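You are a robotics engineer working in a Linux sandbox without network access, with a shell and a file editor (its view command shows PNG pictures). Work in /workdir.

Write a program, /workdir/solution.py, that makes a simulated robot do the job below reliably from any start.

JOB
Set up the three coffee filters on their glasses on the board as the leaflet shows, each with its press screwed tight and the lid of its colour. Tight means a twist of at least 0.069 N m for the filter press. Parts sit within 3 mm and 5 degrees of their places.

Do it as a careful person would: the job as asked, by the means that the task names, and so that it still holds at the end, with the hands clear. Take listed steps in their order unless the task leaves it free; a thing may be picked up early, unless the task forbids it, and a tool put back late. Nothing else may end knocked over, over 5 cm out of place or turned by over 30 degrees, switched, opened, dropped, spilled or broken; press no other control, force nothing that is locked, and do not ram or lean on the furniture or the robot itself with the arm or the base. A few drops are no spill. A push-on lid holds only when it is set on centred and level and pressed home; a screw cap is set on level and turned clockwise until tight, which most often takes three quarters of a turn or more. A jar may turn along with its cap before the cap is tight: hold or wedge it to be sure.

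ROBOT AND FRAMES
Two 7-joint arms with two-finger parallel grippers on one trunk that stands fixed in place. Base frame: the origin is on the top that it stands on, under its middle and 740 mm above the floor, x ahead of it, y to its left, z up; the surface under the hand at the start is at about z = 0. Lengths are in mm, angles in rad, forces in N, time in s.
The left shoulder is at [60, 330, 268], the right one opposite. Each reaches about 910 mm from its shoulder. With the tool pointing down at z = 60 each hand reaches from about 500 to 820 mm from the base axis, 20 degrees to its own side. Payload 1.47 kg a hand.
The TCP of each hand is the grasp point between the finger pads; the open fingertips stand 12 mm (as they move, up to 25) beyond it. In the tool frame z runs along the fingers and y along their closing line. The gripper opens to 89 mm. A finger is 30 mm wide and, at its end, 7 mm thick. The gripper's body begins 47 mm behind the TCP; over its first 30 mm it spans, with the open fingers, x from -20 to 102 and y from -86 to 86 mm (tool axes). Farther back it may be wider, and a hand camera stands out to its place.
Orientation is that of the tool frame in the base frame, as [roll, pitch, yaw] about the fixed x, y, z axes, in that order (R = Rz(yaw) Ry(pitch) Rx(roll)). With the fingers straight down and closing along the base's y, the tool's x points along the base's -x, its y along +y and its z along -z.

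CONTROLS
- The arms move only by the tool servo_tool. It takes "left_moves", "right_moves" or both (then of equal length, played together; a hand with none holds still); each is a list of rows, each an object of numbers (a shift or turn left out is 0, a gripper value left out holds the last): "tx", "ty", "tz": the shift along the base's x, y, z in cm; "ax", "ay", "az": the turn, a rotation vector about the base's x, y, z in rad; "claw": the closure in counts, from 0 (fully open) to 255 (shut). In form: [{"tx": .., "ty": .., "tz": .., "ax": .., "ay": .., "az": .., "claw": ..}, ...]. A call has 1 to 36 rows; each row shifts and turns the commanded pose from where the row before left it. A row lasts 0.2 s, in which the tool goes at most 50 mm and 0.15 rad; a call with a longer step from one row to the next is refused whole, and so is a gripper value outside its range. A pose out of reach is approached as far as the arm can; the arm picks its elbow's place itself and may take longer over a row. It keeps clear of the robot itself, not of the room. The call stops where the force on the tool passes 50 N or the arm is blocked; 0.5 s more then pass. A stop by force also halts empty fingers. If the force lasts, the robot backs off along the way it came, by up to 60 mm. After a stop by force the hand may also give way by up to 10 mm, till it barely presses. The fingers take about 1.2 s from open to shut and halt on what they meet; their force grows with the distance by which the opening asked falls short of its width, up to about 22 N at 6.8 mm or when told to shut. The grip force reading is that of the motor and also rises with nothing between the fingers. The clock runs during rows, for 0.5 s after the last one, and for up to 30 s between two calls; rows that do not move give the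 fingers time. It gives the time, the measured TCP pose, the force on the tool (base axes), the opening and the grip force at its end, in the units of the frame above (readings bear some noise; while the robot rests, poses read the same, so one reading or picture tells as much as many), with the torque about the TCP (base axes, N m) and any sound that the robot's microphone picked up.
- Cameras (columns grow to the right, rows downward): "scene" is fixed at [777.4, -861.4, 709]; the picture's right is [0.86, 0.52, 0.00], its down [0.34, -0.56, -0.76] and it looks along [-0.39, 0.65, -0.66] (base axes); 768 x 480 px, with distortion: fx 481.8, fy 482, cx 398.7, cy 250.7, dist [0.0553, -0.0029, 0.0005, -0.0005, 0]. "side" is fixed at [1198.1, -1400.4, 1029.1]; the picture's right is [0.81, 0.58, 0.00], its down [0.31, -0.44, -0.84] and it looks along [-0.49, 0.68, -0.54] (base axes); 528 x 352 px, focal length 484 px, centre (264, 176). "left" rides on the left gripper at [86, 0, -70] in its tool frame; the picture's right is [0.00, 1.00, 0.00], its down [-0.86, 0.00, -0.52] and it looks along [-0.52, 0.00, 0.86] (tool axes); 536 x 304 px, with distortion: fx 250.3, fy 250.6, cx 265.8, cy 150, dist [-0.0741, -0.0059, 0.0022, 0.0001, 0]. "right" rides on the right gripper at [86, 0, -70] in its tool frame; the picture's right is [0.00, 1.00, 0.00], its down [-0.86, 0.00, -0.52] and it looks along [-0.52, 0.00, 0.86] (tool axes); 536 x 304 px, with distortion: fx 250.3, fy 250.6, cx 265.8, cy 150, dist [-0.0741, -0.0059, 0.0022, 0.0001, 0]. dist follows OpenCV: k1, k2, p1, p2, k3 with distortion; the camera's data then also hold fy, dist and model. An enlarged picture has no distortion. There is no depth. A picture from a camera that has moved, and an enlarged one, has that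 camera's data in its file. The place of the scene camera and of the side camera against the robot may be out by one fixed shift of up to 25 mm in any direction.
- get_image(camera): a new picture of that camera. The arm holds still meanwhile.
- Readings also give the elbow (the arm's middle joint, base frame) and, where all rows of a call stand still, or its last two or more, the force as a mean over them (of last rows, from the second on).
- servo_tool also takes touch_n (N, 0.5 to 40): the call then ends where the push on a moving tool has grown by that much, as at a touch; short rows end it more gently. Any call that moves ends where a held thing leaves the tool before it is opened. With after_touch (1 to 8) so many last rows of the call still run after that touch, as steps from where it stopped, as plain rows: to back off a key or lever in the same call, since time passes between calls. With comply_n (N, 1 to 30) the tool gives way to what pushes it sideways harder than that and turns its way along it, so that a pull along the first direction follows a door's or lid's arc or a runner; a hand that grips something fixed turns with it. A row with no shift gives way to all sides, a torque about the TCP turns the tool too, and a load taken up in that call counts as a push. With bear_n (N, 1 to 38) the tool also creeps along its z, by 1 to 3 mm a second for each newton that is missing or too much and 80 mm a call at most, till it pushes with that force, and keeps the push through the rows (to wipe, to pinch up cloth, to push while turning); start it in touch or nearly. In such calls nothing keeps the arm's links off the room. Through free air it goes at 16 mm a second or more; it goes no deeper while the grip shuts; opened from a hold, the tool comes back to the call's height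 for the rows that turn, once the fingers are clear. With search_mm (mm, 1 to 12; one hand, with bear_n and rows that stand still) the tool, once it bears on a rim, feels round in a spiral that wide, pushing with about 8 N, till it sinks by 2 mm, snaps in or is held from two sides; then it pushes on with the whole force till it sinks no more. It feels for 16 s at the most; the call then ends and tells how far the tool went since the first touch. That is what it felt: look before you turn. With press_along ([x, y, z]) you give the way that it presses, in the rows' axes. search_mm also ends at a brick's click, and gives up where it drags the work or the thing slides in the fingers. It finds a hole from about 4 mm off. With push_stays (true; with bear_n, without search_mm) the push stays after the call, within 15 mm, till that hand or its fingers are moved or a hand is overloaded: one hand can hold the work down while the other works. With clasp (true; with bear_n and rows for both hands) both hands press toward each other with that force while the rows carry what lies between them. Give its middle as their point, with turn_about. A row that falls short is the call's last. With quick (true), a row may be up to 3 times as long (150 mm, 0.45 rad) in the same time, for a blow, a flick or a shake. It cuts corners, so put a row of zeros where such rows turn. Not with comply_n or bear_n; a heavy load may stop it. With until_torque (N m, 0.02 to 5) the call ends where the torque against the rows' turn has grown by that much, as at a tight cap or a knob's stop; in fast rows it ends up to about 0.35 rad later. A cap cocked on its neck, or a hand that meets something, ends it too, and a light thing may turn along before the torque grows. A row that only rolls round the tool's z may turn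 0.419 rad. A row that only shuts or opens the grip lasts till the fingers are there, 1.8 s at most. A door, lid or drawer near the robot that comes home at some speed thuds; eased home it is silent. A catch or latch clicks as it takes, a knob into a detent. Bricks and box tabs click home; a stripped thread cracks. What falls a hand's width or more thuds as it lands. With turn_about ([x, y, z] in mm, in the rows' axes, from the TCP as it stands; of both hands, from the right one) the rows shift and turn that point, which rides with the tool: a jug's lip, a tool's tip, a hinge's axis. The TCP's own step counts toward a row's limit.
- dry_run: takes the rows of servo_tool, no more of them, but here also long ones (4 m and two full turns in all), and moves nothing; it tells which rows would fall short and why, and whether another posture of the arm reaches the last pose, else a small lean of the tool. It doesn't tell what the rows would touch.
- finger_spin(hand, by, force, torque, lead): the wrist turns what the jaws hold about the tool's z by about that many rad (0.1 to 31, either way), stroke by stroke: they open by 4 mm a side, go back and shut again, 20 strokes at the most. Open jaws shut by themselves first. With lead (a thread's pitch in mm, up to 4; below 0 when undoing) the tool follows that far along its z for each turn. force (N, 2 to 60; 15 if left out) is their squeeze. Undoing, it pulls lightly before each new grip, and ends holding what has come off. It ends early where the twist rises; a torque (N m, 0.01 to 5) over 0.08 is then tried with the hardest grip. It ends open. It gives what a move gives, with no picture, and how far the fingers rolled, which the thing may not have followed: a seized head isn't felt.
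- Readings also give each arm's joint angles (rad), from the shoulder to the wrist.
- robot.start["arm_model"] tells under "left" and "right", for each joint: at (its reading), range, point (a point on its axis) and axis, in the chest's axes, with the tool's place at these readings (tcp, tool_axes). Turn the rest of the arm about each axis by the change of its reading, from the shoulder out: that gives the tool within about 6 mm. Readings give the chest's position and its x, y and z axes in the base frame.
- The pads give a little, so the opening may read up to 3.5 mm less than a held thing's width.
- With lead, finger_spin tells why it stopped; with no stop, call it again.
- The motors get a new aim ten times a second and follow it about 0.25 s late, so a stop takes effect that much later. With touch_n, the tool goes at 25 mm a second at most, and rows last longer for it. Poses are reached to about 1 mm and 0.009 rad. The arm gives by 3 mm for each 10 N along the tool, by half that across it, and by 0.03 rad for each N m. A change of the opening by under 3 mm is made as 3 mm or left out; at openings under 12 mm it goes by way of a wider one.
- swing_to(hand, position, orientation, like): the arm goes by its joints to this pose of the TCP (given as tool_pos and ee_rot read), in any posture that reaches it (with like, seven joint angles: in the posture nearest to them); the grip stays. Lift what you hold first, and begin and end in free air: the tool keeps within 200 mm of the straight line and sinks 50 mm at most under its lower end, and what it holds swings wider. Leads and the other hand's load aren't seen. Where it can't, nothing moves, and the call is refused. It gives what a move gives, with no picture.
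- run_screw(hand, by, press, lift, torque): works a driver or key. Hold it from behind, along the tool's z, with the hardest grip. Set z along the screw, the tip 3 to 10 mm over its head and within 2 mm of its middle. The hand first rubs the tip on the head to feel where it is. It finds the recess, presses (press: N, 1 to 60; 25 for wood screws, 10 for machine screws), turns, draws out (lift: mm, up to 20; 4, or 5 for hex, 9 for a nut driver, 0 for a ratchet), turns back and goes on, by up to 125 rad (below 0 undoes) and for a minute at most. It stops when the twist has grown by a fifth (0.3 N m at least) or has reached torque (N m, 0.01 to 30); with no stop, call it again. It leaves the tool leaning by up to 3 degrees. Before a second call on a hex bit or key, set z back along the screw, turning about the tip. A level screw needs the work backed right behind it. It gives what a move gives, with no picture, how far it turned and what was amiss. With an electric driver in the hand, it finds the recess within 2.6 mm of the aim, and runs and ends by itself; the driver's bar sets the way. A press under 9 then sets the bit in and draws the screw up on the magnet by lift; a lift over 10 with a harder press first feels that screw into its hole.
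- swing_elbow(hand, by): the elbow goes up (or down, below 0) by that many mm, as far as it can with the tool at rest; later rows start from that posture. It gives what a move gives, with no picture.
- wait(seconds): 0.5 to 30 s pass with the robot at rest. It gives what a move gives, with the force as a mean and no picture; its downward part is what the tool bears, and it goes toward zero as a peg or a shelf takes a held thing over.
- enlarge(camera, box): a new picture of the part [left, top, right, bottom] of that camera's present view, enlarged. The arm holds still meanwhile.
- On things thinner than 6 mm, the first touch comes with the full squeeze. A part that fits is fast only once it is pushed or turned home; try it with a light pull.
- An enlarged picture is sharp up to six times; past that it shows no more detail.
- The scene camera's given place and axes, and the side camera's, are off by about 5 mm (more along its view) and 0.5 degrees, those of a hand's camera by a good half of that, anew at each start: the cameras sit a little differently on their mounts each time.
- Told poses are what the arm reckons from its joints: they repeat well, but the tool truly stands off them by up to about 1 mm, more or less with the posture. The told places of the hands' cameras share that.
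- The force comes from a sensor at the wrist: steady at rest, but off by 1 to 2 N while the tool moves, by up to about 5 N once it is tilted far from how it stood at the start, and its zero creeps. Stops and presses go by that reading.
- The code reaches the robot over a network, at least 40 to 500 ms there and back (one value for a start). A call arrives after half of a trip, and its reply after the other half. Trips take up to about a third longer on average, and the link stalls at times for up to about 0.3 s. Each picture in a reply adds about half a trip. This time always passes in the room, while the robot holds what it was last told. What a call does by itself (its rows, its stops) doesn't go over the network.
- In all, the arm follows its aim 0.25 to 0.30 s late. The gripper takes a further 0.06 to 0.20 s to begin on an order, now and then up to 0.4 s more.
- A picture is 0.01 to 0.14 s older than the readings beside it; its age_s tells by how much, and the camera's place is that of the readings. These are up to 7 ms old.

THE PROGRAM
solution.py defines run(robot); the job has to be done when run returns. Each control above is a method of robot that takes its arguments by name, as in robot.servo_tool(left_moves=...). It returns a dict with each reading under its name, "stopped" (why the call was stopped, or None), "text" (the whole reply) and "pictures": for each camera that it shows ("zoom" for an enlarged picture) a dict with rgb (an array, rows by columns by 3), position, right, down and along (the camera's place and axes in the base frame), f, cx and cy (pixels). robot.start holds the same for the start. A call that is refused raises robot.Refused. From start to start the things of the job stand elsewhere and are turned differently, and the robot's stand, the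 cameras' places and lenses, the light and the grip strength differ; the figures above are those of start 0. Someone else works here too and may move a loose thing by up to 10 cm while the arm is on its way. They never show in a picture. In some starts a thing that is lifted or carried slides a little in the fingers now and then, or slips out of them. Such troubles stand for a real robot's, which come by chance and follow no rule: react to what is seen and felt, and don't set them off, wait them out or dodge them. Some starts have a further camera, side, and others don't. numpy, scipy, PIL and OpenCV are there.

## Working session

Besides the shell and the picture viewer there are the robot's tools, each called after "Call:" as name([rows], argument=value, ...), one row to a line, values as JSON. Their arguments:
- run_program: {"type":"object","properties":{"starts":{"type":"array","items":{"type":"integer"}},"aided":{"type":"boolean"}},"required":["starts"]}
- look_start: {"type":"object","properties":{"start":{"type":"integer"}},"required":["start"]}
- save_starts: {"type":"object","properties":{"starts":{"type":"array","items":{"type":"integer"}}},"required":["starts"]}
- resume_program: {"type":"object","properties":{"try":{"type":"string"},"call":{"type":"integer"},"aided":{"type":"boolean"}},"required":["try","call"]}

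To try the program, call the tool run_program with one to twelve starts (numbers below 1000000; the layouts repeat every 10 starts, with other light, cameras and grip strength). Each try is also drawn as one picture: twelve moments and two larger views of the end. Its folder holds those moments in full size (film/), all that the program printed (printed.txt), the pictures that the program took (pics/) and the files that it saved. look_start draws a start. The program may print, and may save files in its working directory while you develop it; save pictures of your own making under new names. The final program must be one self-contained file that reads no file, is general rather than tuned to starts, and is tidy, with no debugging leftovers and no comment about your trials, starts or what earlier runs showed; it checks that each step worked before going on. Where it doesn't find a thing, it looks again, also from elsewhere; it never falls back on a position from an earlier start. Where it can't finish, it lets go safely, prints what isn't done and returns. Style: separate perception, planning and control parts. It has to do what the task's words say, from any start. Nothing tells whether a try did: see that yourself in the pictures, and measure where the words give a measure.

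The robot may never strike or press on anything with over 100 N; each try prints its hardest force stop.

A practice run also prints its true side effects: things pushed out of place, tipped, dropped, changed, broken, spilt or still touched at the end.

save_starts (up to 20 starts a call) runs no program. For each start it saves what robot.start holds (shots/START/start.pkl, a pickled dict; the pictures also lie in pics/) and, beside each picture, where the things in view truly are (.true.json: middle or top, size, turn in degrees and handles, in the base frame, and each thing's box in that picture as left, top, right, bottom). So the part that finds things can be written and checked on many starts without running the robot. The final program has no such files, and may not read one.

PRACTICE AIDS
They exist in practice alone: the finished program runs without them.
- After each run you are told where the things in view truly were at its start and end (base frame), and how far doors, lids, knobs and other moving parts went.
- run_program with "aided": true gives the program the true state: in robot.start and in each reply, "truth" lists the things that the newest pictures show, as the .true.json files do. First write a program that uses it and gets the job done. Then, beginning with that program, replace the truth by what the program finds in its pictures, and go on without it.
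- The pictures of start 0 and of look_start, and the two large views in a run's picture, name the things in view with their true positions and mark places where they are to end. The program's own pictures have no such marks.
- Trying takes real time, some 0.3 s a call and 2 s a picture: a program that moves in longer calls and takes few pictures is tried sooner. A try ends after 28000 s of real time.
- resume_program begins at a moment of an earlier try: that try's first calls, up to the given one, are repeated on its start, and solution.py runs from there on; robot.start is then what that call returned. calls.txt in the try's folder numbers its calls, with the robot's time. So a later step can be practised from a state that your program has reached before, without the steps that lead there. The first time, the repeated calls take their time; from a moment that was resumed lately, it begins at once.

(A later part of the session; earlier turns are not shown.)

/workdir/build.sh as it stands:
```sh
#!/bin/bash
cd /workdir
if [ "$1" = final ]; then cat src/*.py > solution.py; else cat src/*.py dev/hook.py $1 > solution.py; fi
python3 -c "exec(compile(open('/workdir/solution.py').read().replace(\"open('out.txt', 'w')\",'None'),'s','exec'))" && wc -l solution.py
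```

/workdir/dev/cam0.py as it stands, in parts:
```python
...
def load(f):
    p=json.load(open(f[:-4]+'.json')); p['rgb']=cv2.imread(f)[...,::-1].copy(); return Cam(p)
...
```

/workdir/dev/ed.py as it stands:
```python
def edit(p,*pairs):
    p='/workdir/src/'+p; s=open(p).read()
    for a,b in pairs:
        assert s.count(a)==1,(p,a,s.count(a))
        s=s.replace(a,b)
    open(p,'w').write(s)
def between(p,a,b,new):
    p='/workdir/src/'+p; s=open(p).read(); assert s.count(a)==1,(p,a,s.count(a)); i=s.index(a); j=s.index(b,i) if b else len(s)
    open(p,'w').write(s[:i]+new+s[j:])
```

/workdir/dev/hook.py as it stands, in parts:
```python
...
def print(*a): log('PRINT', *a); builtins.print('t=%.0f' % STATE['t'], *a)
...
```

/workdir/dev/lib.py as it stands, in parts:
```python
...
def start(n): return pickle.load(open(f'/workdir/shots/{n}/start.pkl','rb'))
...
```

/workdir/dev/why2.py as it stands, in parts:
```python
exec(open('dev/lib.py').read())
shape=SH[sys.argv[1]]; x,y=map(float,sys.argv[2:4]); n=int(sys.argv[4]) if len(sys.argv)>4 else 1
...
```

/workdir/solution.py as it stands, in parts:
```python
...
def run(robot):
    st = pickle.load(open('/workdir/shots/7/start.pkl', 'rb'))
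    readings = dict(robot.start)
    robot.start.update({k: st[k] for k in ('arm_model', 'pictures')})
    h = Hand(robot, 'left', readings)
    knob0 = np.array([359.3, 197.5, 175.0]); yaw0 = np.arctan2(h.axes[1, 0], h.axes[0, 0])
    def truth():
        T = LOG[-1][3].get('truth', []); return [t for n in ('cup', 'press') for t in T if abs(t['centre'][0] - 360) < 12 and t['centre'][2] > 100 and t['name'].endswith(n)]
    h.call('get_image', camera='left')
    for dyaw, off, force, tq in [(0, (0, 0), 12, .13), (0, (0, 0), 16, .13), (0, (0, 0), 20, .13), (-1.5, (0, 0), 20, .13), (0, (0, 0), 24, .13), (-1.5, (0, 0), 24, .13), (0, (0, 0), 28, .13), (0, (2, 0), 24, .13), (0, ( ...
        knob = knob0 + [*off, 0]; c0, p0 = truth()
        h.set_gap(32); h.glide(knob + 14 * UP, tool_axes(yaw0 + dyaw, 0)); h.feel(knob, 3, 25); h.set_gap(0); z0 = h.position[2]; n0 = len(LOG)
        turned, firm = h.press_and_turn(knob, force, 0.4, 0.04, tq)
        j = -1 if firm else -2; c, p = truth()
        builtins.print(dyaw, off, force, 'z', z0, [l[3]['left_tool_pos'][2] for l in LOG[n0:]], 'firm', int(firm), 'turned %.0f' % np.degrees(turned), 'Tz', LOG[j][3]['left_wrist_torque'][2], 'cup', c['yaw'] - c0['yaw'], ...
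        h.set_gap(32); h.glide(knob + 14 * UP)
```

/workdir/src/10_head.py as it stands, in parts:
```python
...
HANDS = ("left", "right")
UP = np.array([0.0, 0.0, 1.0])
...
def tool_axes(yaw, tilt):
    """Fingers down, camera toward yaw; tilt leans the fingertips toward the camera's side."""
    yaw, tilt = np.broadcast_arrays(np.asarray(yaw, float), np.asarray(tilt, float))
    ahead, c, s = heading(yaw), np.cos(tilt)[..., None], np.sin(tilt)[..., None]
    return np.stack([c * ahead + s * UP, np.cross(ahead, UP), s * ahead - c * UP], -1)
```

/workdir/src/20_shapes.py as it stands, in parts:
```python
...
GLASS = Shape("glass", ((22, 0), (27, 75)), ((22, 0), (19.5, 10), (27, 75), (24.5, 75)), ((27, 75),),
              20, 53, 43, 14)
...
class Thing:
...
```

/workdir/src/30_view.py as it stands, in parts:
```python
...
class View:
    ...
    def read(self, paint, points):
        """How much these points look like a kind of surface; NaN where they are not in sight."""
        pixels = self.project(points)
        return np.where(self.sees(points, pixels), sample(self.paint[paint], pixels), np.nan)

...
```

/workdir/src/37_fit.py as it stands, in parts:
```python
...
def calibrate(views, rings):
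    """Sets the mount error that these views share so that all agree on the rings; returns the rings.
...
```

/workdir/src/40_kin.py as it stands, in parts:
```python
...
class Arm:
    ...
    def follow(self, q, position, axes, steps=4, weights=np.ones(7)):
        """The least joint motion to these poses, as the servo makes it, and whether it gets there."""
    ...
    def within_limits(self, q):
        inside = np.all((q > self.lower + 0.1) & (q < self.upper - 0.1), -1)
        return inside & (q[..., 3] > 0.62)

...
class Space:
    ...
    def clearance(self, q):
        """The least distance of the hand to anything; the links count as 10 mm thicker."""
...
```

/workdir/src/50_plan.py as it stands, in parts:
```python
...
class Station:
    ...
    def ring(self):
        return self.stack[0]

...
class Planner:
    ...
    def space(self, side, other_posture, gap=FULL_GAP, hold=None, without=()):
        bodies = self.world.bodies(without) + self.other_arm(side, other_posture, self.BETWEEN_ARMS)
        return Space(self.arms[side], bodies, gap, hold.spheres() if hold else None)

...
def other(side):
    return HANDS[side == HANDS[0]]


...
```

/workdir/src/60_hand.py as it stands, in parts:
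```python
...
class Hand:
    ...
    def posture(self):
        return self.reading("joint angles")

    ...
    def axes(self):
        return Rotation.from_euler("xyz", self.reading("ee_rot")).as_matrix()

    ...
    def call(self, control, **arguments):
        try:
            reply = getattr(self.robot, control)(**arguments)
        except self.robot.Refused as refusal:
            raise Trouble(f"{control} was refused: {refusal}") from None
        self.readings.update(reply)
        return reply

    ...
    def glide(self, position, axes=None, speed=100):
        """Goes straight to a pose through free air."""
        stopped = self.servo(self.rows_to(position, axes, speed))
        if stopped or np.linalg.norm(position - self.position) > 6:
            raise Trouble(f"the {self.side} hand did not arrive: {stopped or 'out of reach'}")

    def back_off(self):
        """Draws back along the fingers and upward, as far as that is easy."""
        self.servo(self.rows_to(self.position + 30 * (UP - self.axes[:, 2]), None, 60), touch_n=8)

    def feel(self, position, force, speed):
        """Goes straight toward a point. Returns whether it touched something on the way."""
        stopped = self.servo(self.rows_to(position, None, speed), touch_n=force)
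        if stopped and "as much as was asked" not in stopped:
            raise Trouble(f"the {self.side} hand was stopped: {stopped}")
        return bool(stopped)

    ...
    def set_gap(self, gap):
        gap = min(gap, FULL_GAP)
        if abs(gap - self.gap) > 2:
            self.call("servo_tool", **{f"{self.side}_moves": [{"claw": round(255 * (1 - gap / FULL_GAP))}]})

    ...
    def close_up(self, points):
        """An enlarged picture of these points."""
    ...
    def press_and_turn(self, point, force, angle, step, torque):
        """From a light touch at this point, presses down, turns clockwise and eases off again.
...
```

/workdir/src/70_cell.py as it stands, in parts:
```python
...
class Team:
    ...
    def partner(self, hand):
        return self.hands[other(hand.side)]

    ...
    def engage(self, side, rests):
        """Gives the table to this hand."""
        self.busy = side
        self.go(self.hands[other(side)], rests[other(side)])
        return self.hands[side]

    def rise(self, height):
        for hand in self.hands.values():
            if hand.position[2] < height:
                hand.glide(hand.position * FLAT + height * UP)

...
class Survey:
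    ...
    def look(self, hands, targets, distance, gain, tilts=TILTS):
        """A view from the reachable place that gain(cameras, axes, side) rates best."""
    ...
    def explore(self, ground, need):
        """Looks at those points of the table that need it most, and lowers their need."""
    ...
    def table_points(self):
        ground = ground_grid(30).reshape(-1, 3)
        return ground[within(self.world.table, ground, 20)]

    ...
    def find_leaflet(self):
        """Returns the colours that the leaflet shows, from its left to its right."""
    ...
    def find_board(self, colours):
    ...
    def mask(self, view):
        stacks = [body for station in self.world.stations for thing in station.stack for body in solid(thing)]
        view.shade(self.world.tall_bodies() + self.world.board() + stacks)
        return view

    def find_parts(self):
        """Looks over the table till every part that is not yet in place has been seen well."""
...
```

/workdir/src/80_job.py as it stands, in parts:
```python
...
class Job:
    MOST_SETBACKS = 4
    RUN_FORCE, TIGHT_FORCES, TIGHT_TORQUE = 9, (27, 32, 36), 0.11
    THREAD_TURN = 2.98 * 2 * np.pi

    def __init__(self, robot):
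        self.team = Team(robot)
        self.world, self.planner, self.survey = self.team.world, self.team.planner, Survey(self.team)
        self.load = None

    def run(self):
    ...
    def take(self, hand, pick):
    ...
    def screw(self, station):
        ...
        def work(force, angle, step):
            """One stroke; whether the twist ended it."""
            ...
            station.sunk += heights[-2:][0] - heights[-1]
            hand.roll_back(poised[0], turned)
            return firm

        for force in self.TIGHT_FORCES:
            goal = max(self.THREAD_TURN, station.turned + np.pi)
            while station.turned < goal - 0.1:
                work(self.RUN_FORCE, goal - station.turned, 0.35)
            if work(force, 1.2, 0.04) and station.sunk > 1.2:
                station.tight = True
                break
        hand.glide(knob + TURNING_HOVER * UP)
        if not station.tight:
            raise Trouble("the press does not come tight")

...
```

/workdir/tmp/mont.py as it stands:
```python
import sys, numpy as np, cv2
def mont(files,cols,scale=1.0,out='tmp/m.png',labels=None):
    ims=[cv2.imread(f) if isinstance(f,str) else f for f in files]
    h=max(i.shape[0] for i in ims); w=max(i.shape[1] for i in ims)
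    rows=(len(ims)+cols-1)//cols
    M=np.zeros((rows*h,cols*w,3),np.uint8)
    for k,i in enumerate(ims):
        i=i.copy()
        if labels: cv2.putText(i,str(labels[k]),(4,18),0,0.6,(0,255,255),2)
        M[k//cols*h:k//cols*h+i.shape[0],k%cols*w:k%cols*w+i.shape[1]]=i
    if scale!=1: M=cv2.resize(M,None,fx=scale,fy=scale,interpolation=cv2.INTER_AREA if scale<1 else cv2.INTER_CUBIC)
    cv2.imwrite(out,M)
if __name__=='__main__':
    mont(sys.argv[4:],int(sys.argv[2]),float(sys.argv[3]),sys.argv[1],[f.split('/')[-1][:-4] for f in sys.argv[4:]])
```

Call:
resume_program(try="026_start7", call=391, aided=true)

```text
start 7: the program ran to its end; ended at 727 s after 105 calls; force stops 0; side effects: drip cup gold is still touched; drip press is still touched; picture: runs/029_start7/film.png
truly, at the start (base frame, mm): serving board middle [359.0, 198.0, 14.0], turned -134.0 degrees; small glass middle [550.0, 303.0, 38.0], turned -157.0 degrees; red filter cup middle [219.0, -84.0, 27.0], turned -141.0 degrees; red filter lid middle [485.0, 472.0, 21.0], turned -154.0 degrees; small glass middle [613.0, 367.0, 38.0], turned -151.0 degrees; gold filter cup middle [102.0, -153.0, 27.0], turned -150.0 degrees; gold filter lid middle [320.0, 372.0, 21.0], turned -111.0 degrees; small glass middle [757.0, 384.0, 38.0], turned -163.0 degrees; blue filter cup middle [255.0, 0.0, 27.0], turned -135.0 degrees; blue filter lid middle [631.0, 487.0, 21.0], turned -154.0 degrees; filter press middle [154.0, 118.0, 23.0], turned -99.0 degrees; filter press middle [182.0, 41.0, 23.0], turned -114.0 degrees; leaflet middle [576.0, 49.0, 133.0], turned -146.0 degrees
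truly, at the end (base frame, mm): serving board middle [359.0, 198.0, 14.0], turned -134.0 degrees; small glass middle [293.0, 128.0, 58.0], turned -175.0 degrees; red filter cup middle [425.0, 268.0, 116.0], turned 127.0 degrees; red filter lid middle [485.0, 472.0, 21.0], turned -154.0 degrees; small glass middle [359.0, 199.0, 58.0], turned -148.0 degrees; gold filter cup middle [360.0, 197.0, 145.0], turned 58.0 degrees; gold filter lid middle [320.0, 372.0, 21.0], turned -111.0 degrees; small glass middle [424.0, 268.0, 58.0], turned -176.0 degrees; blue filter cup middle [293.0, 128.0, 116.0], turned -75.0 degrees; blue filter lid middle [631.0, 487.0, 21.0], turned -154.0 degrees; filter press middle [154.0, 118.0, 23.0], turned -99.0 degrees; filter press middle [360.0, 197.0, 163.0], turned -2.0 degrees; filter press middle [425.0, 268.0, 134.0], turned -122.0 degrees; leaflet middle [576.0, 49.0, 133.0], turned -146.0 degrees
0 (0, 0) 12 z 175.4 [175.3, 175.2, 175.1, 173.9, 174.4] firm 0 turned 23 Tz 0.05 cup -6.0 rel -56.0 [359.0, 198.0] 27.0
0 (0, 0) 16 z 175.7 [175.5, 174.3, 173.9, 166.2, 167.8] firm 0 turned 22 Tz 0.04 cup -5.0 rel -57.0 [359.0, 197.0] 26.8
0 (0, 0) 20 z 175.3 [175.2, 175.1, 174.7, 174.7, 164.8, 166.5] firm 0 turned 23 Tz 0.1 cup -5.0 rel -60.0 [359.0, 198.0] 26.1
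-1.5 (0, 0) 20 z 175.9 [175.6, 175.5, 172.6, 167.6, 164.5] firm 1 turned 10 Tz 0.01 cup -2.0 rel -61.0 [360.0, 197.0] 27.0
0 (0, 0) 24 z 175.0 [174.9, 174.9, 169.8, 165.5, 163.9] firm 1 turned 4 Tz 0.01 cup 0.0 rel -60.0 [360.0, 198.0] 26.9
-1.5 (0, 0) 24 z 173.4 [173.3, 173.1, 166.3, 164.9, 163.0] firm 1 turned 7 Tz 0.0 cup -1.0 rel -60.0 [360.0, 198.0] 27.0
0 (0, 0) 28 z 175.5 [165.8, 164.2, 164.0, 162.6, 161.8, 161.8] firm 1 turned 0 Tz 0.02 cup 92.0 rel -60.0 [360.0, 198.0] 27.4
0 (2, 0) 24 z 174.5 [164.4, 162.7, 162.5, 162.3, 162.3] firm 1 turned 1 Tz 0.01 cup 0.0 rel -60.0 [362.0, 198.0] 27.2
0 (0, 2) 24 z 174.3 [164.1, 163.1, 162.6, 162.2, 162.2] firm 1 turned 1 Tz 0.01 cup 0.0 rel -60.0 [360.0, 200.0] 27.5
0 (0, 0) 34 z 174.7 [163.5, 163.5, 162.4, 161.2, 160.3, 160.3] firm 1 turned 1 Tz 0.01 cup 0.0 rel -60.0 [360.0, 198.0] 26.9
```

```bash
cd /workdir && cat > dev/x_tight.py <<'EOF'
def run(robot):
    st = pickle.load(open('/workdir/shots/7/start.pkl', 'rb'))
    readings = dict(robot.start)
    robot.start.update({k: st[k] for k in ('arm_model', 'pictures')})
    h = Hand(robot, 'left', readings)
    knob0 = np.array([359.3, 197.5, 184.5]); yaw0 = np.arctan2(h.axes[1, 0], h.axes[0, 0])
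    def truth():
        T = LOG[-1][3].get('truth', []); return [t for n in ('cup', 'press') for t in T if abs(t['centre'][0] - 360) < 12 and t['centre'][2] > 100 and t['name'].endswith(n)]
    h.call('get_image', camera='left')
    for gap, step in ((0, .14), (0, .3), (6, .14), (6, .3), (6, .04)):
      h.set_gap(gap)
      for dyaw, off, force, tq in [(0, (0, 0), 20, .13), (0, (0, 0), 27, .13), (-1.5, (0, 0), 27, .13), (0, (2, 0), 27, .13), (0, (0, -2), 27, .13), (-1.5, (-2, 0), 27, .13)]:
        knob = knob0 + [*off, 0]; c0, p0 = truth()
        h.glide(knob + 4 * UP, tool_axes(yaw0 + dyaw, 0)); h.feel(knob - 8 * UP, 3, 10)
        turned, firm = h.press_and_turn(knob, force, 0.9 if step > .1 else .4, step, tq)
        j = -1 if firm else -2; c, p = truth()
        builtins.print('g', gap, step, dyaw, off, force, 'firm', int(firm), 'turned %.0f' % np.degrees(turned), 'Tz', LOG[j][3]['left_wrist_torque'][2], 'cup', (c['yaw'] - c0['yaw'] + 180) % 360 - 180, 'rel', (p['yaw'] - c['yaw'] + 180) % 360 - 180, c['centre'][:2], LOG[j][3].get('heard', ''))
        h.glide(knob + 4 * UP)
EOF
./build.sh dev/x_tight.py
```

```text
1969 solution.py
```

Call:
resume_program(try="026_start7", call=391, aided=true)

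```text
start 7: the program ran to its end; ended at 967 s after 247 calls; force stops 0; side effects: none; picture: runs/030_start7/film.png
truly, at the start (base frame, mm): serving board middle [359.0, 198.0, 14.0], turned -134.0 degrees; small glass middle [550.0, 303.0, 38.0], turned -157.0 degrees; red filter cup middle [219.0, -84.0, 27.0], turned -141.0 degrees; red filter lid middle [485.0, 472.0, 21.0], turned -154.0 degrees; small glass middle [613.0, 367.0, 38.0], turned -151.0 degrees; gold filter cup middle [102.0, -153.0, 27.0], turned -150.0 degrees; gold filter lid middle [320.0, 372.0, 21.0], turned -111.0 degrees; small glass middle [757.0, 384.0, 38.0], turned -163.0 degrees; blue filter cup middle [255.0, 0.0, 27.0], turned -135.0 degrees; blue filter lid middle [631.0, 487.0, 21.0], turned -154.0 degrees; filter press middle [154.0, 118.0, 23.0], turned -99.0 degrees; filter press middle [182.0, 41.0, 23.0], turned -114.0 degrees; leaflet middle [576.0, 49.0, 133.0], turned -146.0 degrees
truly, at the end (base frame, mm): serving board middle [359.0, 198.0, 14.0], turned -134.0 degrees; small glass middle [293.0, 128.0, 58.0], turned -175.0 degrees; red filter cup middle [425.0, 268.0, 116.0], turned 127.0 degrees; red filter lid middle [485.0, 472.0, 21.0], turned -154.0 degrees; small glass middle [360.0, 197.0, 58.0], turned -159.0 degrees; gold filter cup middle [360.0, 197.0, 116.0], turned -31.0 degrees; gold filter lid middle [320.0, 372.0, 21.0], turned -111.0 degrees; small glass middle [424.0, 268.0, 58.0], turned -176.0 degrees; blue filter cup middle [293.0, 128.0, 116.0], turned -75.0 degrees; blue filter lid middle [631.0, 487.0, 21.0], turned -154.0 degrees; filter press middle [154.0, 118.0, 23.0], turned -99.0 degrees; filter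 press middle [360.0, 197.0, 134.0], turned -103.0 degrees; filter press middle [425.0, 268.0, 134.0], turned -122.0 degrees; leaflet middle [576.0, 49.0, 133.0], turned -146.0 degrees
g 0 0.14 0 (0, 0) 20 firm 1 turned 45 Tz 0.01 cup -12.0 rel -69.0 [359.0, 198.0] 
g 0 0.14 0 (0, 0) 27 firm 1 turned 10 Tz 0.01 cup -6.0 rel -72.0 [360.0, 197.0] 
g 0 0.14 -1.5 (0, 0) 27 firm 1 turned 8 Tz 0.01 cup -9.0 rel -72.0 [360.0, 198.0] 
g 0 0.14 0 (2, 0) 27 firm 1 turned 4 Tz 0.0 cup -4.0 rel -72.0 [360.0, 198.0] 
g 0 0.14 0 (0, -2) 27 firm 1 turned 11 Tz 0.01 cup -7.0 rel -72.0 [360.0, 198.0] 
g 0 0.14 -1.5 (-2, 0) 27 firm 1 turned 7 Tz 0.0 cup -9.0 rel -72.0 [360.0, 198.0] 
g 0 0.3 0 (0, 0) 20 firm 0 turned 51 Tz 0.06 cup -45.0 rel -72.0 [360.0, 198.0] 
g 0 0.3 0 (0, 0) 27 firm 1 turned 36 Tz 0.01 cup -32.0 rel -72.0 [359.0, 198.0] 
g 0 0.3 -1.5 (0, 0) 27 firm 1 turned 35 Tz 0.0 cup -29.0 rel -72.0 [361.0, 198.0] 
g 0 0.3 0 (2, 0) 27 firm 1 turned 37 Tz 0.01 cup -24.0 rel -72.0 [360.0, 198.0] 
g 0 0.3 0 (0, -2) 27 firm 1 turned 30 Tz 0.01 cup -7.0 rel -72.0 [361.0, 198.0] 
g 0 0.3 -1.5 (-2, 0) 27 firm 1 turned 16 Tz 0.01 cup -17.0 rel -72.0 [360.0, 198.0] 
g 6 0.14 0 (0, 0) 20 firm 1 turned 27 Tz 0.01 cup -20.0 rel -72.0 [360.0, 199.0] 
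g 6 0.14 0 (0, 0) 27 firm 1 turned 14 Tz 0.01 cup -2.0 rel -72.0 [361.0, 198.0] 
g 6 0.14 -1.5 (0, 0) 27 firm 1 turned 10 Tz 0.01 cup -4.0 rel -71.0 [360.0, 199.0] 
g 6 0.14 0 (2, 0) 27 firm 1 turned 18 Tz 0.02 cup -3.0 rel -71.0 [360.0, 199.0] 
g 6 0.14 0 (0, -2) 27 firm 1 turned 28 Tz 0.01 cup -2.0 rel -72.0 [361.0, 199.0] 
g 6 0.14 -1.5 (-2, 0) 27 firm 1 turned 14 Tz 0.01 cup -4.0 rel -72.0 [360.0, 197.0] 
g 6 0.3 0 (0, 0) 20 firm 0 turned 51 Tz 0.06 cup -2.0 rel -72.0 [361.0, 198.0] 
g 6 0.3 0 (0, 0) 27 firm 1 turned 36 Tz 0.0 cup -24.0 rel -71.0 [361.0, 198.0] 
g 6 0.3 -1.5 (0, 0) 27 firm 1 turned 38 Tz 0.01 cup -24.0 rel -72.0 [360.0, 198.0] 
g 6 0.3 0 (2, 0) 27 firm 1 turned 38 Tz 0.02 cup -34.0 rel -72.0 [361.0, 197.0] 
g 6 0.3 0 (0, -2) 27 firm 1 turned 36 Tz 0.01 cup -27.0 rel -72.0 [360.0, 197.0] 
g 6 0.3 -1.5 (-2, 0) 27 firm 0 turned 51 Tz 0.07 cup -12.0 rel -72.0 [361.0, 198.0] 
g 6 0.04 0 (0, 0) 20 firm 0 turned 23 Tz 0.05 cup -1.0 rel -72.0 [360.0, 197.0] 
g 6 0.04 0 (0, 0) 27 firm 0 turned 23 Tz 0.06 cup -3.0 rel -71.0 [360.0, 197.0] 
g 6 0.04 -1.5 (0, 0) 27 firm 1 turned 12 Tz 0.02 cup -1.0 rel -72.0 [361.0, 196.0] 
g 6 0.04 0 (2, 0) 27 firm 1 turned 4 Tz 0.01 cup 0.0 rel -72.0 [360.0, 197.0] 
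g 6 0.04 0 (0, -2) 27 firm 1 turned 20 Tz 0.02 cup -2.0 rel -72.0 [360.0, 197.0] 
g 6 0.04 -1.5 (-2, 0) 27 firm 1 turned 12 Tz 0.01 cup -1.0 rel -72.0 [361.0, 197.0]
```

```bash
cd /workdir && python3 - <<'EOF'
s=open('dev/x_tight.py').read()
s=s.replace("for gap, step in ((0, .14), (0, .3), (6, .14), (6, .3), (6, .04)):","for gap, step in ((0, .14),)*3:").replace("(0, (0, 0), 20, .13)","(0, (0, 0), 34, .13)").replace("0.9 if step > .1 else .4, step, tq)","1.25, step, 0.12)")
open('dev/x_tight.py','w').write(s)
EOF
./build.sh dev/x_tight.py
```

```text
1969 solution.py
```

Call:
resume_program(try="026_start7", call=361, aided=true)

```text
start 7: the program ran to its end; ended at 789 s after 163 calls; force stops 0; side effects: none; picture: runs/031_start7/film.png
truly, at the start (base frame, mm): serving board middle [359.0, 198.0, 14.0], turned -134.0 degrees; small glass middle [550.0, 303.0, 38.0], turned -157.0 degrees; red filter cup middle [219.0, -84.0, 27.0], turned -141.0 degrees; red filter lid middle [485.0, 472.0, 21.0], turned -154.0 degrees; small glass middle [613.0, 367.0, 38.0], turned -151.0 degrees; gold filter cup middle [102.0, -153.0, 27.0], turned -150.0 degrees; gold filter lid middle [320.0, 372.0, 21.0], turned -111.0 degrees; small glass middle [757.0, 384.0, 38.0], turned -163.0 degrees; blue filter cup middle [255.0, 0.0, 27.0], turned -135.0 degrees; blue filter lid middle [631.0, 487.0, 21.0], turned -154.0 degrees; filter press middle [154.0, 118.0, 23.0], turned -99.0 degrees; filter press middle [182.0, 41.0, 23.0], turned -114.0 degrees; leaflet middle [576.0, 49.0, 133.0], turned -146.0 degrees
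truly, at the end (base frame, mm): serving board middle [359.0, 198.0, 14.0], turned -134.0 degrees; small glass middle [293.0, 128.0, 58.0], turned -175.0 degrees; red filter cup middle [425.0, 268.0, 116.0], turned 127.0 degrees; red filter lid middle [485.0, 472.0, 21.0], turned -154.0 degrees; small glass middle [359.0, 198.0, 58.0], turned -146.0 degrees; gold filter cup middle [360.0, 198.0, 116.0], turned -35.0 degrees; gold filter lid middle [320.0, 372.0, 21.0], turned -111.0 degrees; small glass middle [424.0, 268.0, 58.0], turned -176.0 degrees; blue filter cup middle [293.0, 128.0, 116.0], turned -75.0 degrees; blue filter lid middle [631.0, 487.0, 21.0], turned -154.0 degrees; filter press middle [154.0, 118.0, 23.0], turned -99.0 degrees; filter press middle [360.0, 198.0, 134.0], turned -107.0 degrees; filter press middle [425.0, 268.0, 134.0], turned -122.0 degrees; leaflet middle [576.0, 49.0, 133.0], turned -146.0 degrees
g 0 0.14 0 (0, 0) 34 firm 0 turned 71 Tz -0.01 cup 0.0 rel -142.0 [359.0, 197.0] 
g 0 0.14 0 (0, 0) 27 firm 0 turned 71 Tz 0.02 cup 0.0 rel 146.0 [359.0, 197.0] 
g 0 0.14 -1.5 (0, 0) 27 firm 0 turned 72 Tz 0.02 cup 0.0 rel 75.0 [358.0, 198.0] 
g 0 0.14 0 (2, 0) 27 firm 0 turned 72 Tz 0.03 cup -1.0 rel 4.0 [360.0, 198.0] 
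g 0 0.14 0 (0, -2) 27 firm 0 turned 71 Tz 0.02 cup 0.0 rel -68.0 [360.0, 197.0] 
g 0 0.14 -1.5 (-2, 0) 27 firm 0 turned 72 Tz 0.01 cup -1.0 rel -139.0 [361.0, 197.0] 
g 0 0.14 0 (0, 0) 34 firm 0 turned 71 Tz 0.01 cup 0.0 rel 149.0 [359.0, 197.0] 
g 0 0.14 0 (0, 0) 27 firm 0 turned 72 Tz 0.02 cup -1.0 rel 79.0 [361.0, 197.0] 
g 0 0.14 -1.5 (0, 0) 27 firm 0 turned 71 Tz 0.02 cup 1.0 rel 7.0 [359.0, 198.0] 
g 0 0.14 0 (2, 0) 27 firm 0 turned 72 Tz 0.02 cup 0.0 rel -65.0 [359.0, 198.0] 
g 0 0.14 0 (0, -2) 27 firm 0 turned 71 Tz 0.03 cup 0.0 rel -136.0 [360.0, 198.0] 
g 0 0.14 -1.5 (-2, 0) 27 firm 0 turned 71 Tz 0.02 cup 0.0 rel 153.0 [361.0, 198.0] 
g 0 0.14 0 (0, 0) 34 firm 0 turned 71 Tz 0.03 cup 0.0 rel 82.0 [360.0, 198.0] 
g 0 0.14 0 (0, 0) 27 firm 0 turned 72 Tz 0.02 cup -1.0 rel 12.0 [360.0, 198.0] 
g 0 0.14 -1.5 (0, 0) 27 firm 0 turned 71 Tz 0.08 cup 0.0 rel -56.0 [359.0, 198.0] 
g 0 0.14 0 (2, 0) 27 firm 1 turned 39 Tz 0.01 cup -4.0 rel -72.0 [360.0, 198.0] 
g 0 0.14 0 (0, -2) 27 firm 1 turned 5 Tz 0.01 cup -4.0 rel -72.0 [359.0, 198.0] 
g 0 0.14 -1.5 (-2, 0) 27 firm 1 turned 12 Tz 0.01 cup -6.0 rel -72.0 [360.0, 198.0]
```

```bash
cd /workdir && python3 - <<'EOF'
import sys; sys.path.insert(0,'dev')
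from ed import *
edit('80_job.py',('if work(force, 1.2, 0.04) and','if work(force, 1.5, 0.14) and'),('(27, 32, 36), 0.11','(27, 32, 36), 0.12'))
EOF
cat > dev/x_drop.py <<'EOF'
def run(robot):
    job = Job(robot); T, S, W, P = job.team, job.survey, job.world, job.planner
    T.rise(380); S.find_board(S.find_leaflet())
    for side in HANDS: S.calibrate(side)
    S.find_parts(); rng = np.random.default_rng(int(abs(W.stations[0].ring.foot[0])))
    spots = []
    for part in list(W.loose):
        try:
            rests = T.rests(); W.unknown_below = 0
            picks = [p for side in (T.busy, other(T.busy)) for t in (0,) if (p := P.pick(side, T.hands[side].posture, rests[other(side)], part, t))]
            if not picks or picks[0].merit < 10: continue
            pick = picks[0]; hand = T.engage(pick.side, rests); S.unchanged = lambda h: True
            job.take(hand, pick)
            yaw = np.arctan2(hand.axes[1, 0], hand.axes[0, 0]); tilt = np.radians(rng.uniform(55, 80))
            q, ok = hand.arm.follow(hand.posture[None], hand.position, tool_axes(yaw, tilt / 2)[None], 20)
            q, ok = hand.arm.follow(q, hand.position, tool_axes(yaw, tilt)[None], 20)
            sp = P.space(hand.side, T.partner(hand).posture, 60)
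            if not (ok[0] and hand.arm.within_limits(q)[0] and sp.clearance(q)[0] > 5): tilt = 0.3
            hand.glide(hand.position, tool_axes(yaw, tilt)); hand.set_gap(hand.gap + 20); r = hand.call('wait', seconds=2)
            job.load = None; spots.append(part)
            hand.glide(hand.position + 30 * UP, tool_axes(yaw, 0))
            builtins.print('dropped', part, 'tilt %.0f' % np.degrees(tilt))
        except Trouble as e:
            builtins.print('trouble', part, e); job.load = None; T.hands[T.busy].set_gap(80); T.hands[T.busy].back_off()
    data = []; W.loose = []; W.unknown_below = 85; S.views = []
    def keep(v, tag): data.append((tag, {a: b for a, b in vars(v).items() if a not in ('light', 'paint')}, STATE['truth']))
    ground = S.table_points(); need = 0.02 + np.exp(-np.sum((ground - W.stations[1].ring.foot) ** 2, 1) / 450 ** 2); truth = {}
    for i in range(10):
        v = S.explore(ground, need)
        if v:
            keep(S.mask(v), 'wide')
            for t in STATE['truth']: truth[t['name'], tuple(np.round(np.array(t['centre']) / 8))] = t
    for t in truth.values():
        if t['name'] in ('leaflet', 'serving board'): continue
        builtins.print(t['name'], t['centre'], t['tilt'])
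        if t['tilt'] < 5 and rng.random() < 0.6: continue
        c = np.array(t['centre']); seen = []
        for k in range(3):
            gain = lambda cams, axes, side: np.min([np.linalg.norm(cams - p, axis=1) / 200 for p in seen] + [np.ones(len(cams))], 0)
            v = S.look(T.hands.values(), c, 260, gain, np.radians([0, 31, 55]))
            if not v: continue
            hand = [h for h in T.hands.values() if h.mount_error is v.mount_error][0]; seen.append(v.position)
            keep(T.close_up(hand, Thing(replace(GLASS, hull=((45, 90),), outline=((45, 0), (45, 90))), '', c - 45 * UP)), t)
    pickle.dump((data, W.table, W.leaflet.foot, W.leaflet.yaw, [s.ring.foot for s in W.stations]), open('data.pkl', 'wb'))
EOF
./build.sh dev/x_drop.py
```

```text
1995 solution.py
```

Call:
run_program(starts=[20,6,9], aided=true)

```text
start 20: the program ran to its end; ended at 499 s after 369 calls; force stops 0; side effects: none; picture: runs/032_start20/film.png
truly, at the start (base frame, mm): serving board middle [343.0, -243.0, 14.0], turned -39.0 degrees; small glass middle [334.0, -62.0, 38.0], turned -46.0 degrees; red filter cup middle [615.0, -369.0, 27.0], turned -44.0 degrees; red filter lid middle [98.0, -123.0, 21.0], turned -18.0 degrees; small glass middle [193.0, 40.0, 38.0], turned -50.0 degrees; gold filter cup middle [725.0, -390.0, 27.0], turned -50.0 degrees; gold filter lid middle [194.0, -82.0, 21.0], turned -32.0 degrees; small glass middle [270.0, 103.0, 38.0], turned -34.0 degrees; blue filter cup middle [550.0, -269.0, 27.0], turned -38.0 degrees; blue filter lid middle [83.0, 114.0, 21.0], turned -40.0 degrees; filter press middle [441.0, -436.0, 23.0], turned -26.0 degrees; filter press middle [545.0, -510.0, 23.0], turned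 -36.0 degrees; filter press middle [628.0, -529.0, 23.0], turned -13.0 degrees; leaflet middle [588.0, -34.0, 133.0], turned -34.0 degrees
truly, at the end (base frame, mm): serving board middle [343.0, -243.0, 14.0], turned -39.0 degrees; small glass middle [287.0, -70.0, 24.0], turned -79.0 degrees; red filter cup middle [690.0, -355.0, 27.0], turned -57.0 degrees; red filter lid middle [98.0, -123.0, 21.0], turned -18.0 degrees; small glass middle [227.0, 141.0, 24.0], turned -21.0 degrees; gold filter cup middle [950.0, -377.0, 27.0], turned -110.0 degrees; gold filter lid middle [167.0, -198.0, 17.0], turned -71.0 degrees; small glass middle [283.0, 133.0, 38.0], turned -32.0 degrees; blue filter cup middle [579.0, -390.0, 27.0], turned 26.0 degrees; blue filter lid middle [126.0, 110.0, 21.0], turned -50.0 degrees; filter press middle [441.0, -436.0, 23.0], turned -27.0 degrees; filter press middle [480.0, -425.0, 14.0], turned -154.0 degrees; filter press middle [725.0, -468.0, 23.0], turned -114.0 degrees; leaflet middle [588.0, -34.0, 133.0], turned -34.0 degrees
dropped glass tilt 17
dropped glass tilt 68
dropped glass tilt 78
trouble press the right hand did not arrive: stopped in row 4 (right hand): the held thing left the tool; the commanded pose is now the measured one
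dropped red cup tilt 70
dropped blue lid tilt 17
dropped blue cup tilt 17
dropped gold lid tilt 17
dropped gold cup tilt 59
dropped press tilt 61
dropped press tilt 64
small glass [287.0, -70.0, 24.0] 86
red filter cup [690.0, -355.0, 27.0] 0
red filter lid [98.0, -123.0, 21.0] 0
small glass [227.0, 141.0, 24.0] 86
gold filter cup [950.0, -377.0, 27.0] 180
gold filter lid [167.0, -198.0, 17.0] 123
small glass [283.0, 133.0, 38.0] 0
blue filter cup [579.0, -390.0, 27.0] 96
blue filter lid [126.0, 110.0, 21.0] 0
filter press [441.0, -436.0, 23.0] 0
filter press [480.0, -425.0, 14.0] 103
filter press [725.0, -468.0, 23.0] 180

start 6: the program ran to its end; ended at 545 s after 354 calls; force stops 0; side effects: none; picture: runs/032_start6/film.png
truly, at the start (base frame, mm): serving board middle [292.0, 297.0, 14.0], turned -150.0 degrees; small glass middle [492.0, 388.0, 38.0], turned -141.0 degrees; red filter cup middle [112.0, 27.0, 27.0], turned -134.0 degrees; red filter lid middle [355.0, 525.0, 21.0], turned -145.0 degrees; small glass middle [617.0, 372.0, 38.0], turned -156.0 degrees; gold filter cup middle [121.0, -113.0, 27.0], turned -146.0 degrees; gold filter lid middle [436.0, 447.0, 21.0], turned -116.0 degrees; small glass middle [650.0, 497.0, 38.0], turned -163.0 degrees; blue filter cup middle [214.0, 59.0, 27.0], turned -154.0 degrees; blue filter lid middle [582.0, 590.0, 21.0], turned -150.0 degrees; filter press middle [136.0, 160.0, 23.0], turned -151.0 degrees; filter press middle [22.0, 160.0, 23.0], turned -143.0 degrees; filter press middle [79.0, -49.0, 23.0], turned -125.0 degrees; leaflet middle [436.0, 61.0, 133.0], turned -135.0 degrees
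truly, at the end (base frame, mm): serving board middle [292.0, 297.0, 14.0], turned -150.0 degrees; small glass middle [468.0, 354.0, 38.0], turned -136.0 degrees; red filter cup middle [168.0, 68.0, 27.0], turned 69.0 degrees; red filter lid middle [426.0, 521.0, 17.0], turned 5.0 degrees; small glass middle [607.0, 403.0, 24.0], turned -167.0 degrees; gold filter cup middle [177.0, -121.0, 27.0], turned -144.0 degrees; gold filter lid middle [455.0, 414.0, 17.0], turned -145.0 degrees; small glass middle [726.0, 521.0, 24.0], turned 144.0 degrees; blue filter cup middle [228.0, 62.0, 27.0], turned -150.0 degrees; blue filter lid middle [580.0, 593.0, 21.0], turned -138.0 degrees; filter press middle [136.0, 160.0, 23.0], turned -151.0 degrees; filter press middle [22.0, 160.0, 23.0], turned -143.0 degrees; filter press middle [79.0, -49.0, 23.0], turned -125.0 degrees; leaflet middle [436.0, 61.0, 133.0], turned -135.0 degrees
dropped glass tilt 79
dropped glass tilt 68
dropped glass tilt 75
dropped red cup tilt 17
trouble blue cup the fingers met something on the way to the blue cup
dropped gold cup tilt 17
dropped blue lid tilt 71
dropped red lid tilt 73
dropped gold lid tilt 17
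small glass [468.0, 354.0, 38.0] 0
red filter cup [168.0, 68.0, 27.0] 97
red filter lid [426.0, 521.0, 17.0] 123
small glass [607.0, 403.0, 24.0] 86
gold filter cup [177.0, -121.0, 27.0] 0
gold filter lid [455.0, 414.0, 17.0] 123
small glass [726.0, 521.0, 24.0] 86
blue filter cup [228.0, 62.0, 27.0] 0
blue filter lid [580.0, 593.0, 21.0] 0
filter press [136.0, 160.0, 23.0] 0
filter press [22.0, 160.0, 23.0] 0
filter press [79.0, -49.0, 23.0] 0

start 9: the program ran to its end; ended at 431 s after 274 calls; force stops 0; side effects: none; picture: runs/032_start9/film.png
truly, at the start (base frame, mm): serving board middle [332.0, -185.0, 14.0], turned -82.0 degrees; small glass middle [459.0, -69.0, 38.0], turned -110.0 degrees; red filter cup middle [433.0, -512.0, 27.0], turned -91.0 degrees; red filter lid middle [172.0, 123.0, 21.0], turned -74.0 degrees; small glass middle [468.0, 104.0, 38.0], turned -85.0 degrees; gold filter cup middle [457.0, -595.0, 27.0], turned -93.0 degrees; gold filter lid middle [195.0, -75.0, 21.0], turned -118.0 degrees; small glass middle [490.0, 196.0, 38.0], turned -58.0 degrees; blue filter cup middle [457.0, -425.0, 27.0], turned -68.0 degrees; blue filter lid middle [314.0, 229.0, 21.0], turned -57.0 degrees; filter press middle [340.0, -439.0, 23.0], turned -75.0 degrees; filter press middle [169.0, -502.0, 23.0], turned -112.0 degrees; filter press middle [301.0, -530.0, 23.0], turned -75.0 degrees; leaflet middle [636.0, -188.0, 133.0], turned -87.0 degrees
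truly, at the end (base frame, mm): 
dropped glass tilt 60
dropped glass tilt 77
dropped blue cup tilt 62
dropped red cup tilt 62
trouble glass the glass is not where it was
dropped press tilt 64
trouble red lid the right hand did not arrive: stopped in row 6 (right hand): the held thing left the tool; the commanded pose is now the measured one
dropped gold cup tilt 17
dropped blue lid tilt 72
dropped gold lid tilt 17
dropped press tilt 63
```

```bash
cd /workdir && tail -22 runs/032_start9/out.txt | cut -c1-170; ls -la runs/032_*/data.pkl
```

```text
242 378.3 >> explore cpu 23
243 381.2    l swing  [508.3  -6.7 281.1] F [ 0.  -0.1 -0.2] Tz 0.01 gap 88.9  
245 382.4 >> explore cpu 24
246 384.7    r servo  [ 341.3 -439.6  172.5] F [0.5 0.4 0.2] Tz -0.01 gap 88.9  
247 387.3    r swing  [ 448.6 -336.1  281.7] F [0.7 0.2 0.1] Tz -0.01 gap 88.9  
249 388.4 >> explore cpu 24
250 392.2    l swing  [235.6 103.3 349.7] F [ 0.3 -0.4  0.5] Tz 0.00 gap 88.9  
251 395.4    l swing  [232.2  99.9 280.9] F [0.3 0.  0.5] Tz -0.01 gap 88.9  
253 396.5 >> explore cpu 25
254 398.9    l swing  [128.9  10.  308. ] F [0.1 0.4 0.4] Tz -0.01 gap 88.9  
256 400.0 >> explore cpu 25
257 403.6    r swing  [ 568.9 -478.7  308.9] F [0.5 0.3 0.2] Tz -0.03 gap 88.9  
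259 404.8 >> explore cpu 26
260 406.8    l swing  [118.6 -29.3 308. ] F [0.  0.1 0.6] Tz 0.00 gap 88.9  
262 407.9 >> explore cpu 26
263 413.4    r swing  [ -78.5 -603.6  282. ] F [0.5 0.4 0.2] Tz 0.02 gap 88.9  
265 414.6 >> explore cpu 26
266 417.2    l swing  [272.  -47.8 315.6] F [-0.1  0.1  0.3] Tz -0.01 gap 88.9  
268 418.3 >> explore cpu 27
269 421.2    l swing  [290.7 201.7 308. ] F [ 0.1  0.3 -0.1] Tz 0.00 gap 88.9  
271 422.4 >> explore cpu 27
272 430.0    r swing  [ 541.  -589.6  308.6] F [0.4 0.2 0.3] Tz 0.01 gap 88.9  
-rw-r--r-- 1 agent agent 17435924 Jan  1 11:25 runs/032_start20/data.pkl
-rw-r--r-- 1 agent agent 18977790 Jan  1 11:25 runs/032_start6/data.pkl
-rw-r--r-- 1 agent agent  5083343 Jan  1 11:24 runs/032_start9/data.pkl
```

```bash
cd /workdir && cat > tmp/v1.py <<'EOF'
exec(open('dev/lib.py').read())
ims=[]
for s in (20,6):
    data,*_=pickle.load(open(f'runs/032_start{s}/data.pkl','rb')); k=0; last=None
    for tag,v,T in data:
        if tag!='wide' and tag['tilt']>5:
            k=k+1 if tag is last else 0; last=tag
            if k<2:
                im=cv2.resize(v['rgb'][...,::-1],(160,160)); cv2.putText(im,'%s %d'%(tag['name'][-5:],tag['tilt']),(2,12),0,.45,(0,255,255)); ims.append(im)
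print(len(ims),v['rgb'].shape)
ims+= [ims[0]*0]*(-len(ims)%7)
cv2.imwrite('tmp/lying.png',np.vstack([np.hstack(ims[i:i+7]) for i in range(0,len(ims),7)]))
EOF
python3 tmp/v1.py
```

```text
24 (306, 536, 3)
```

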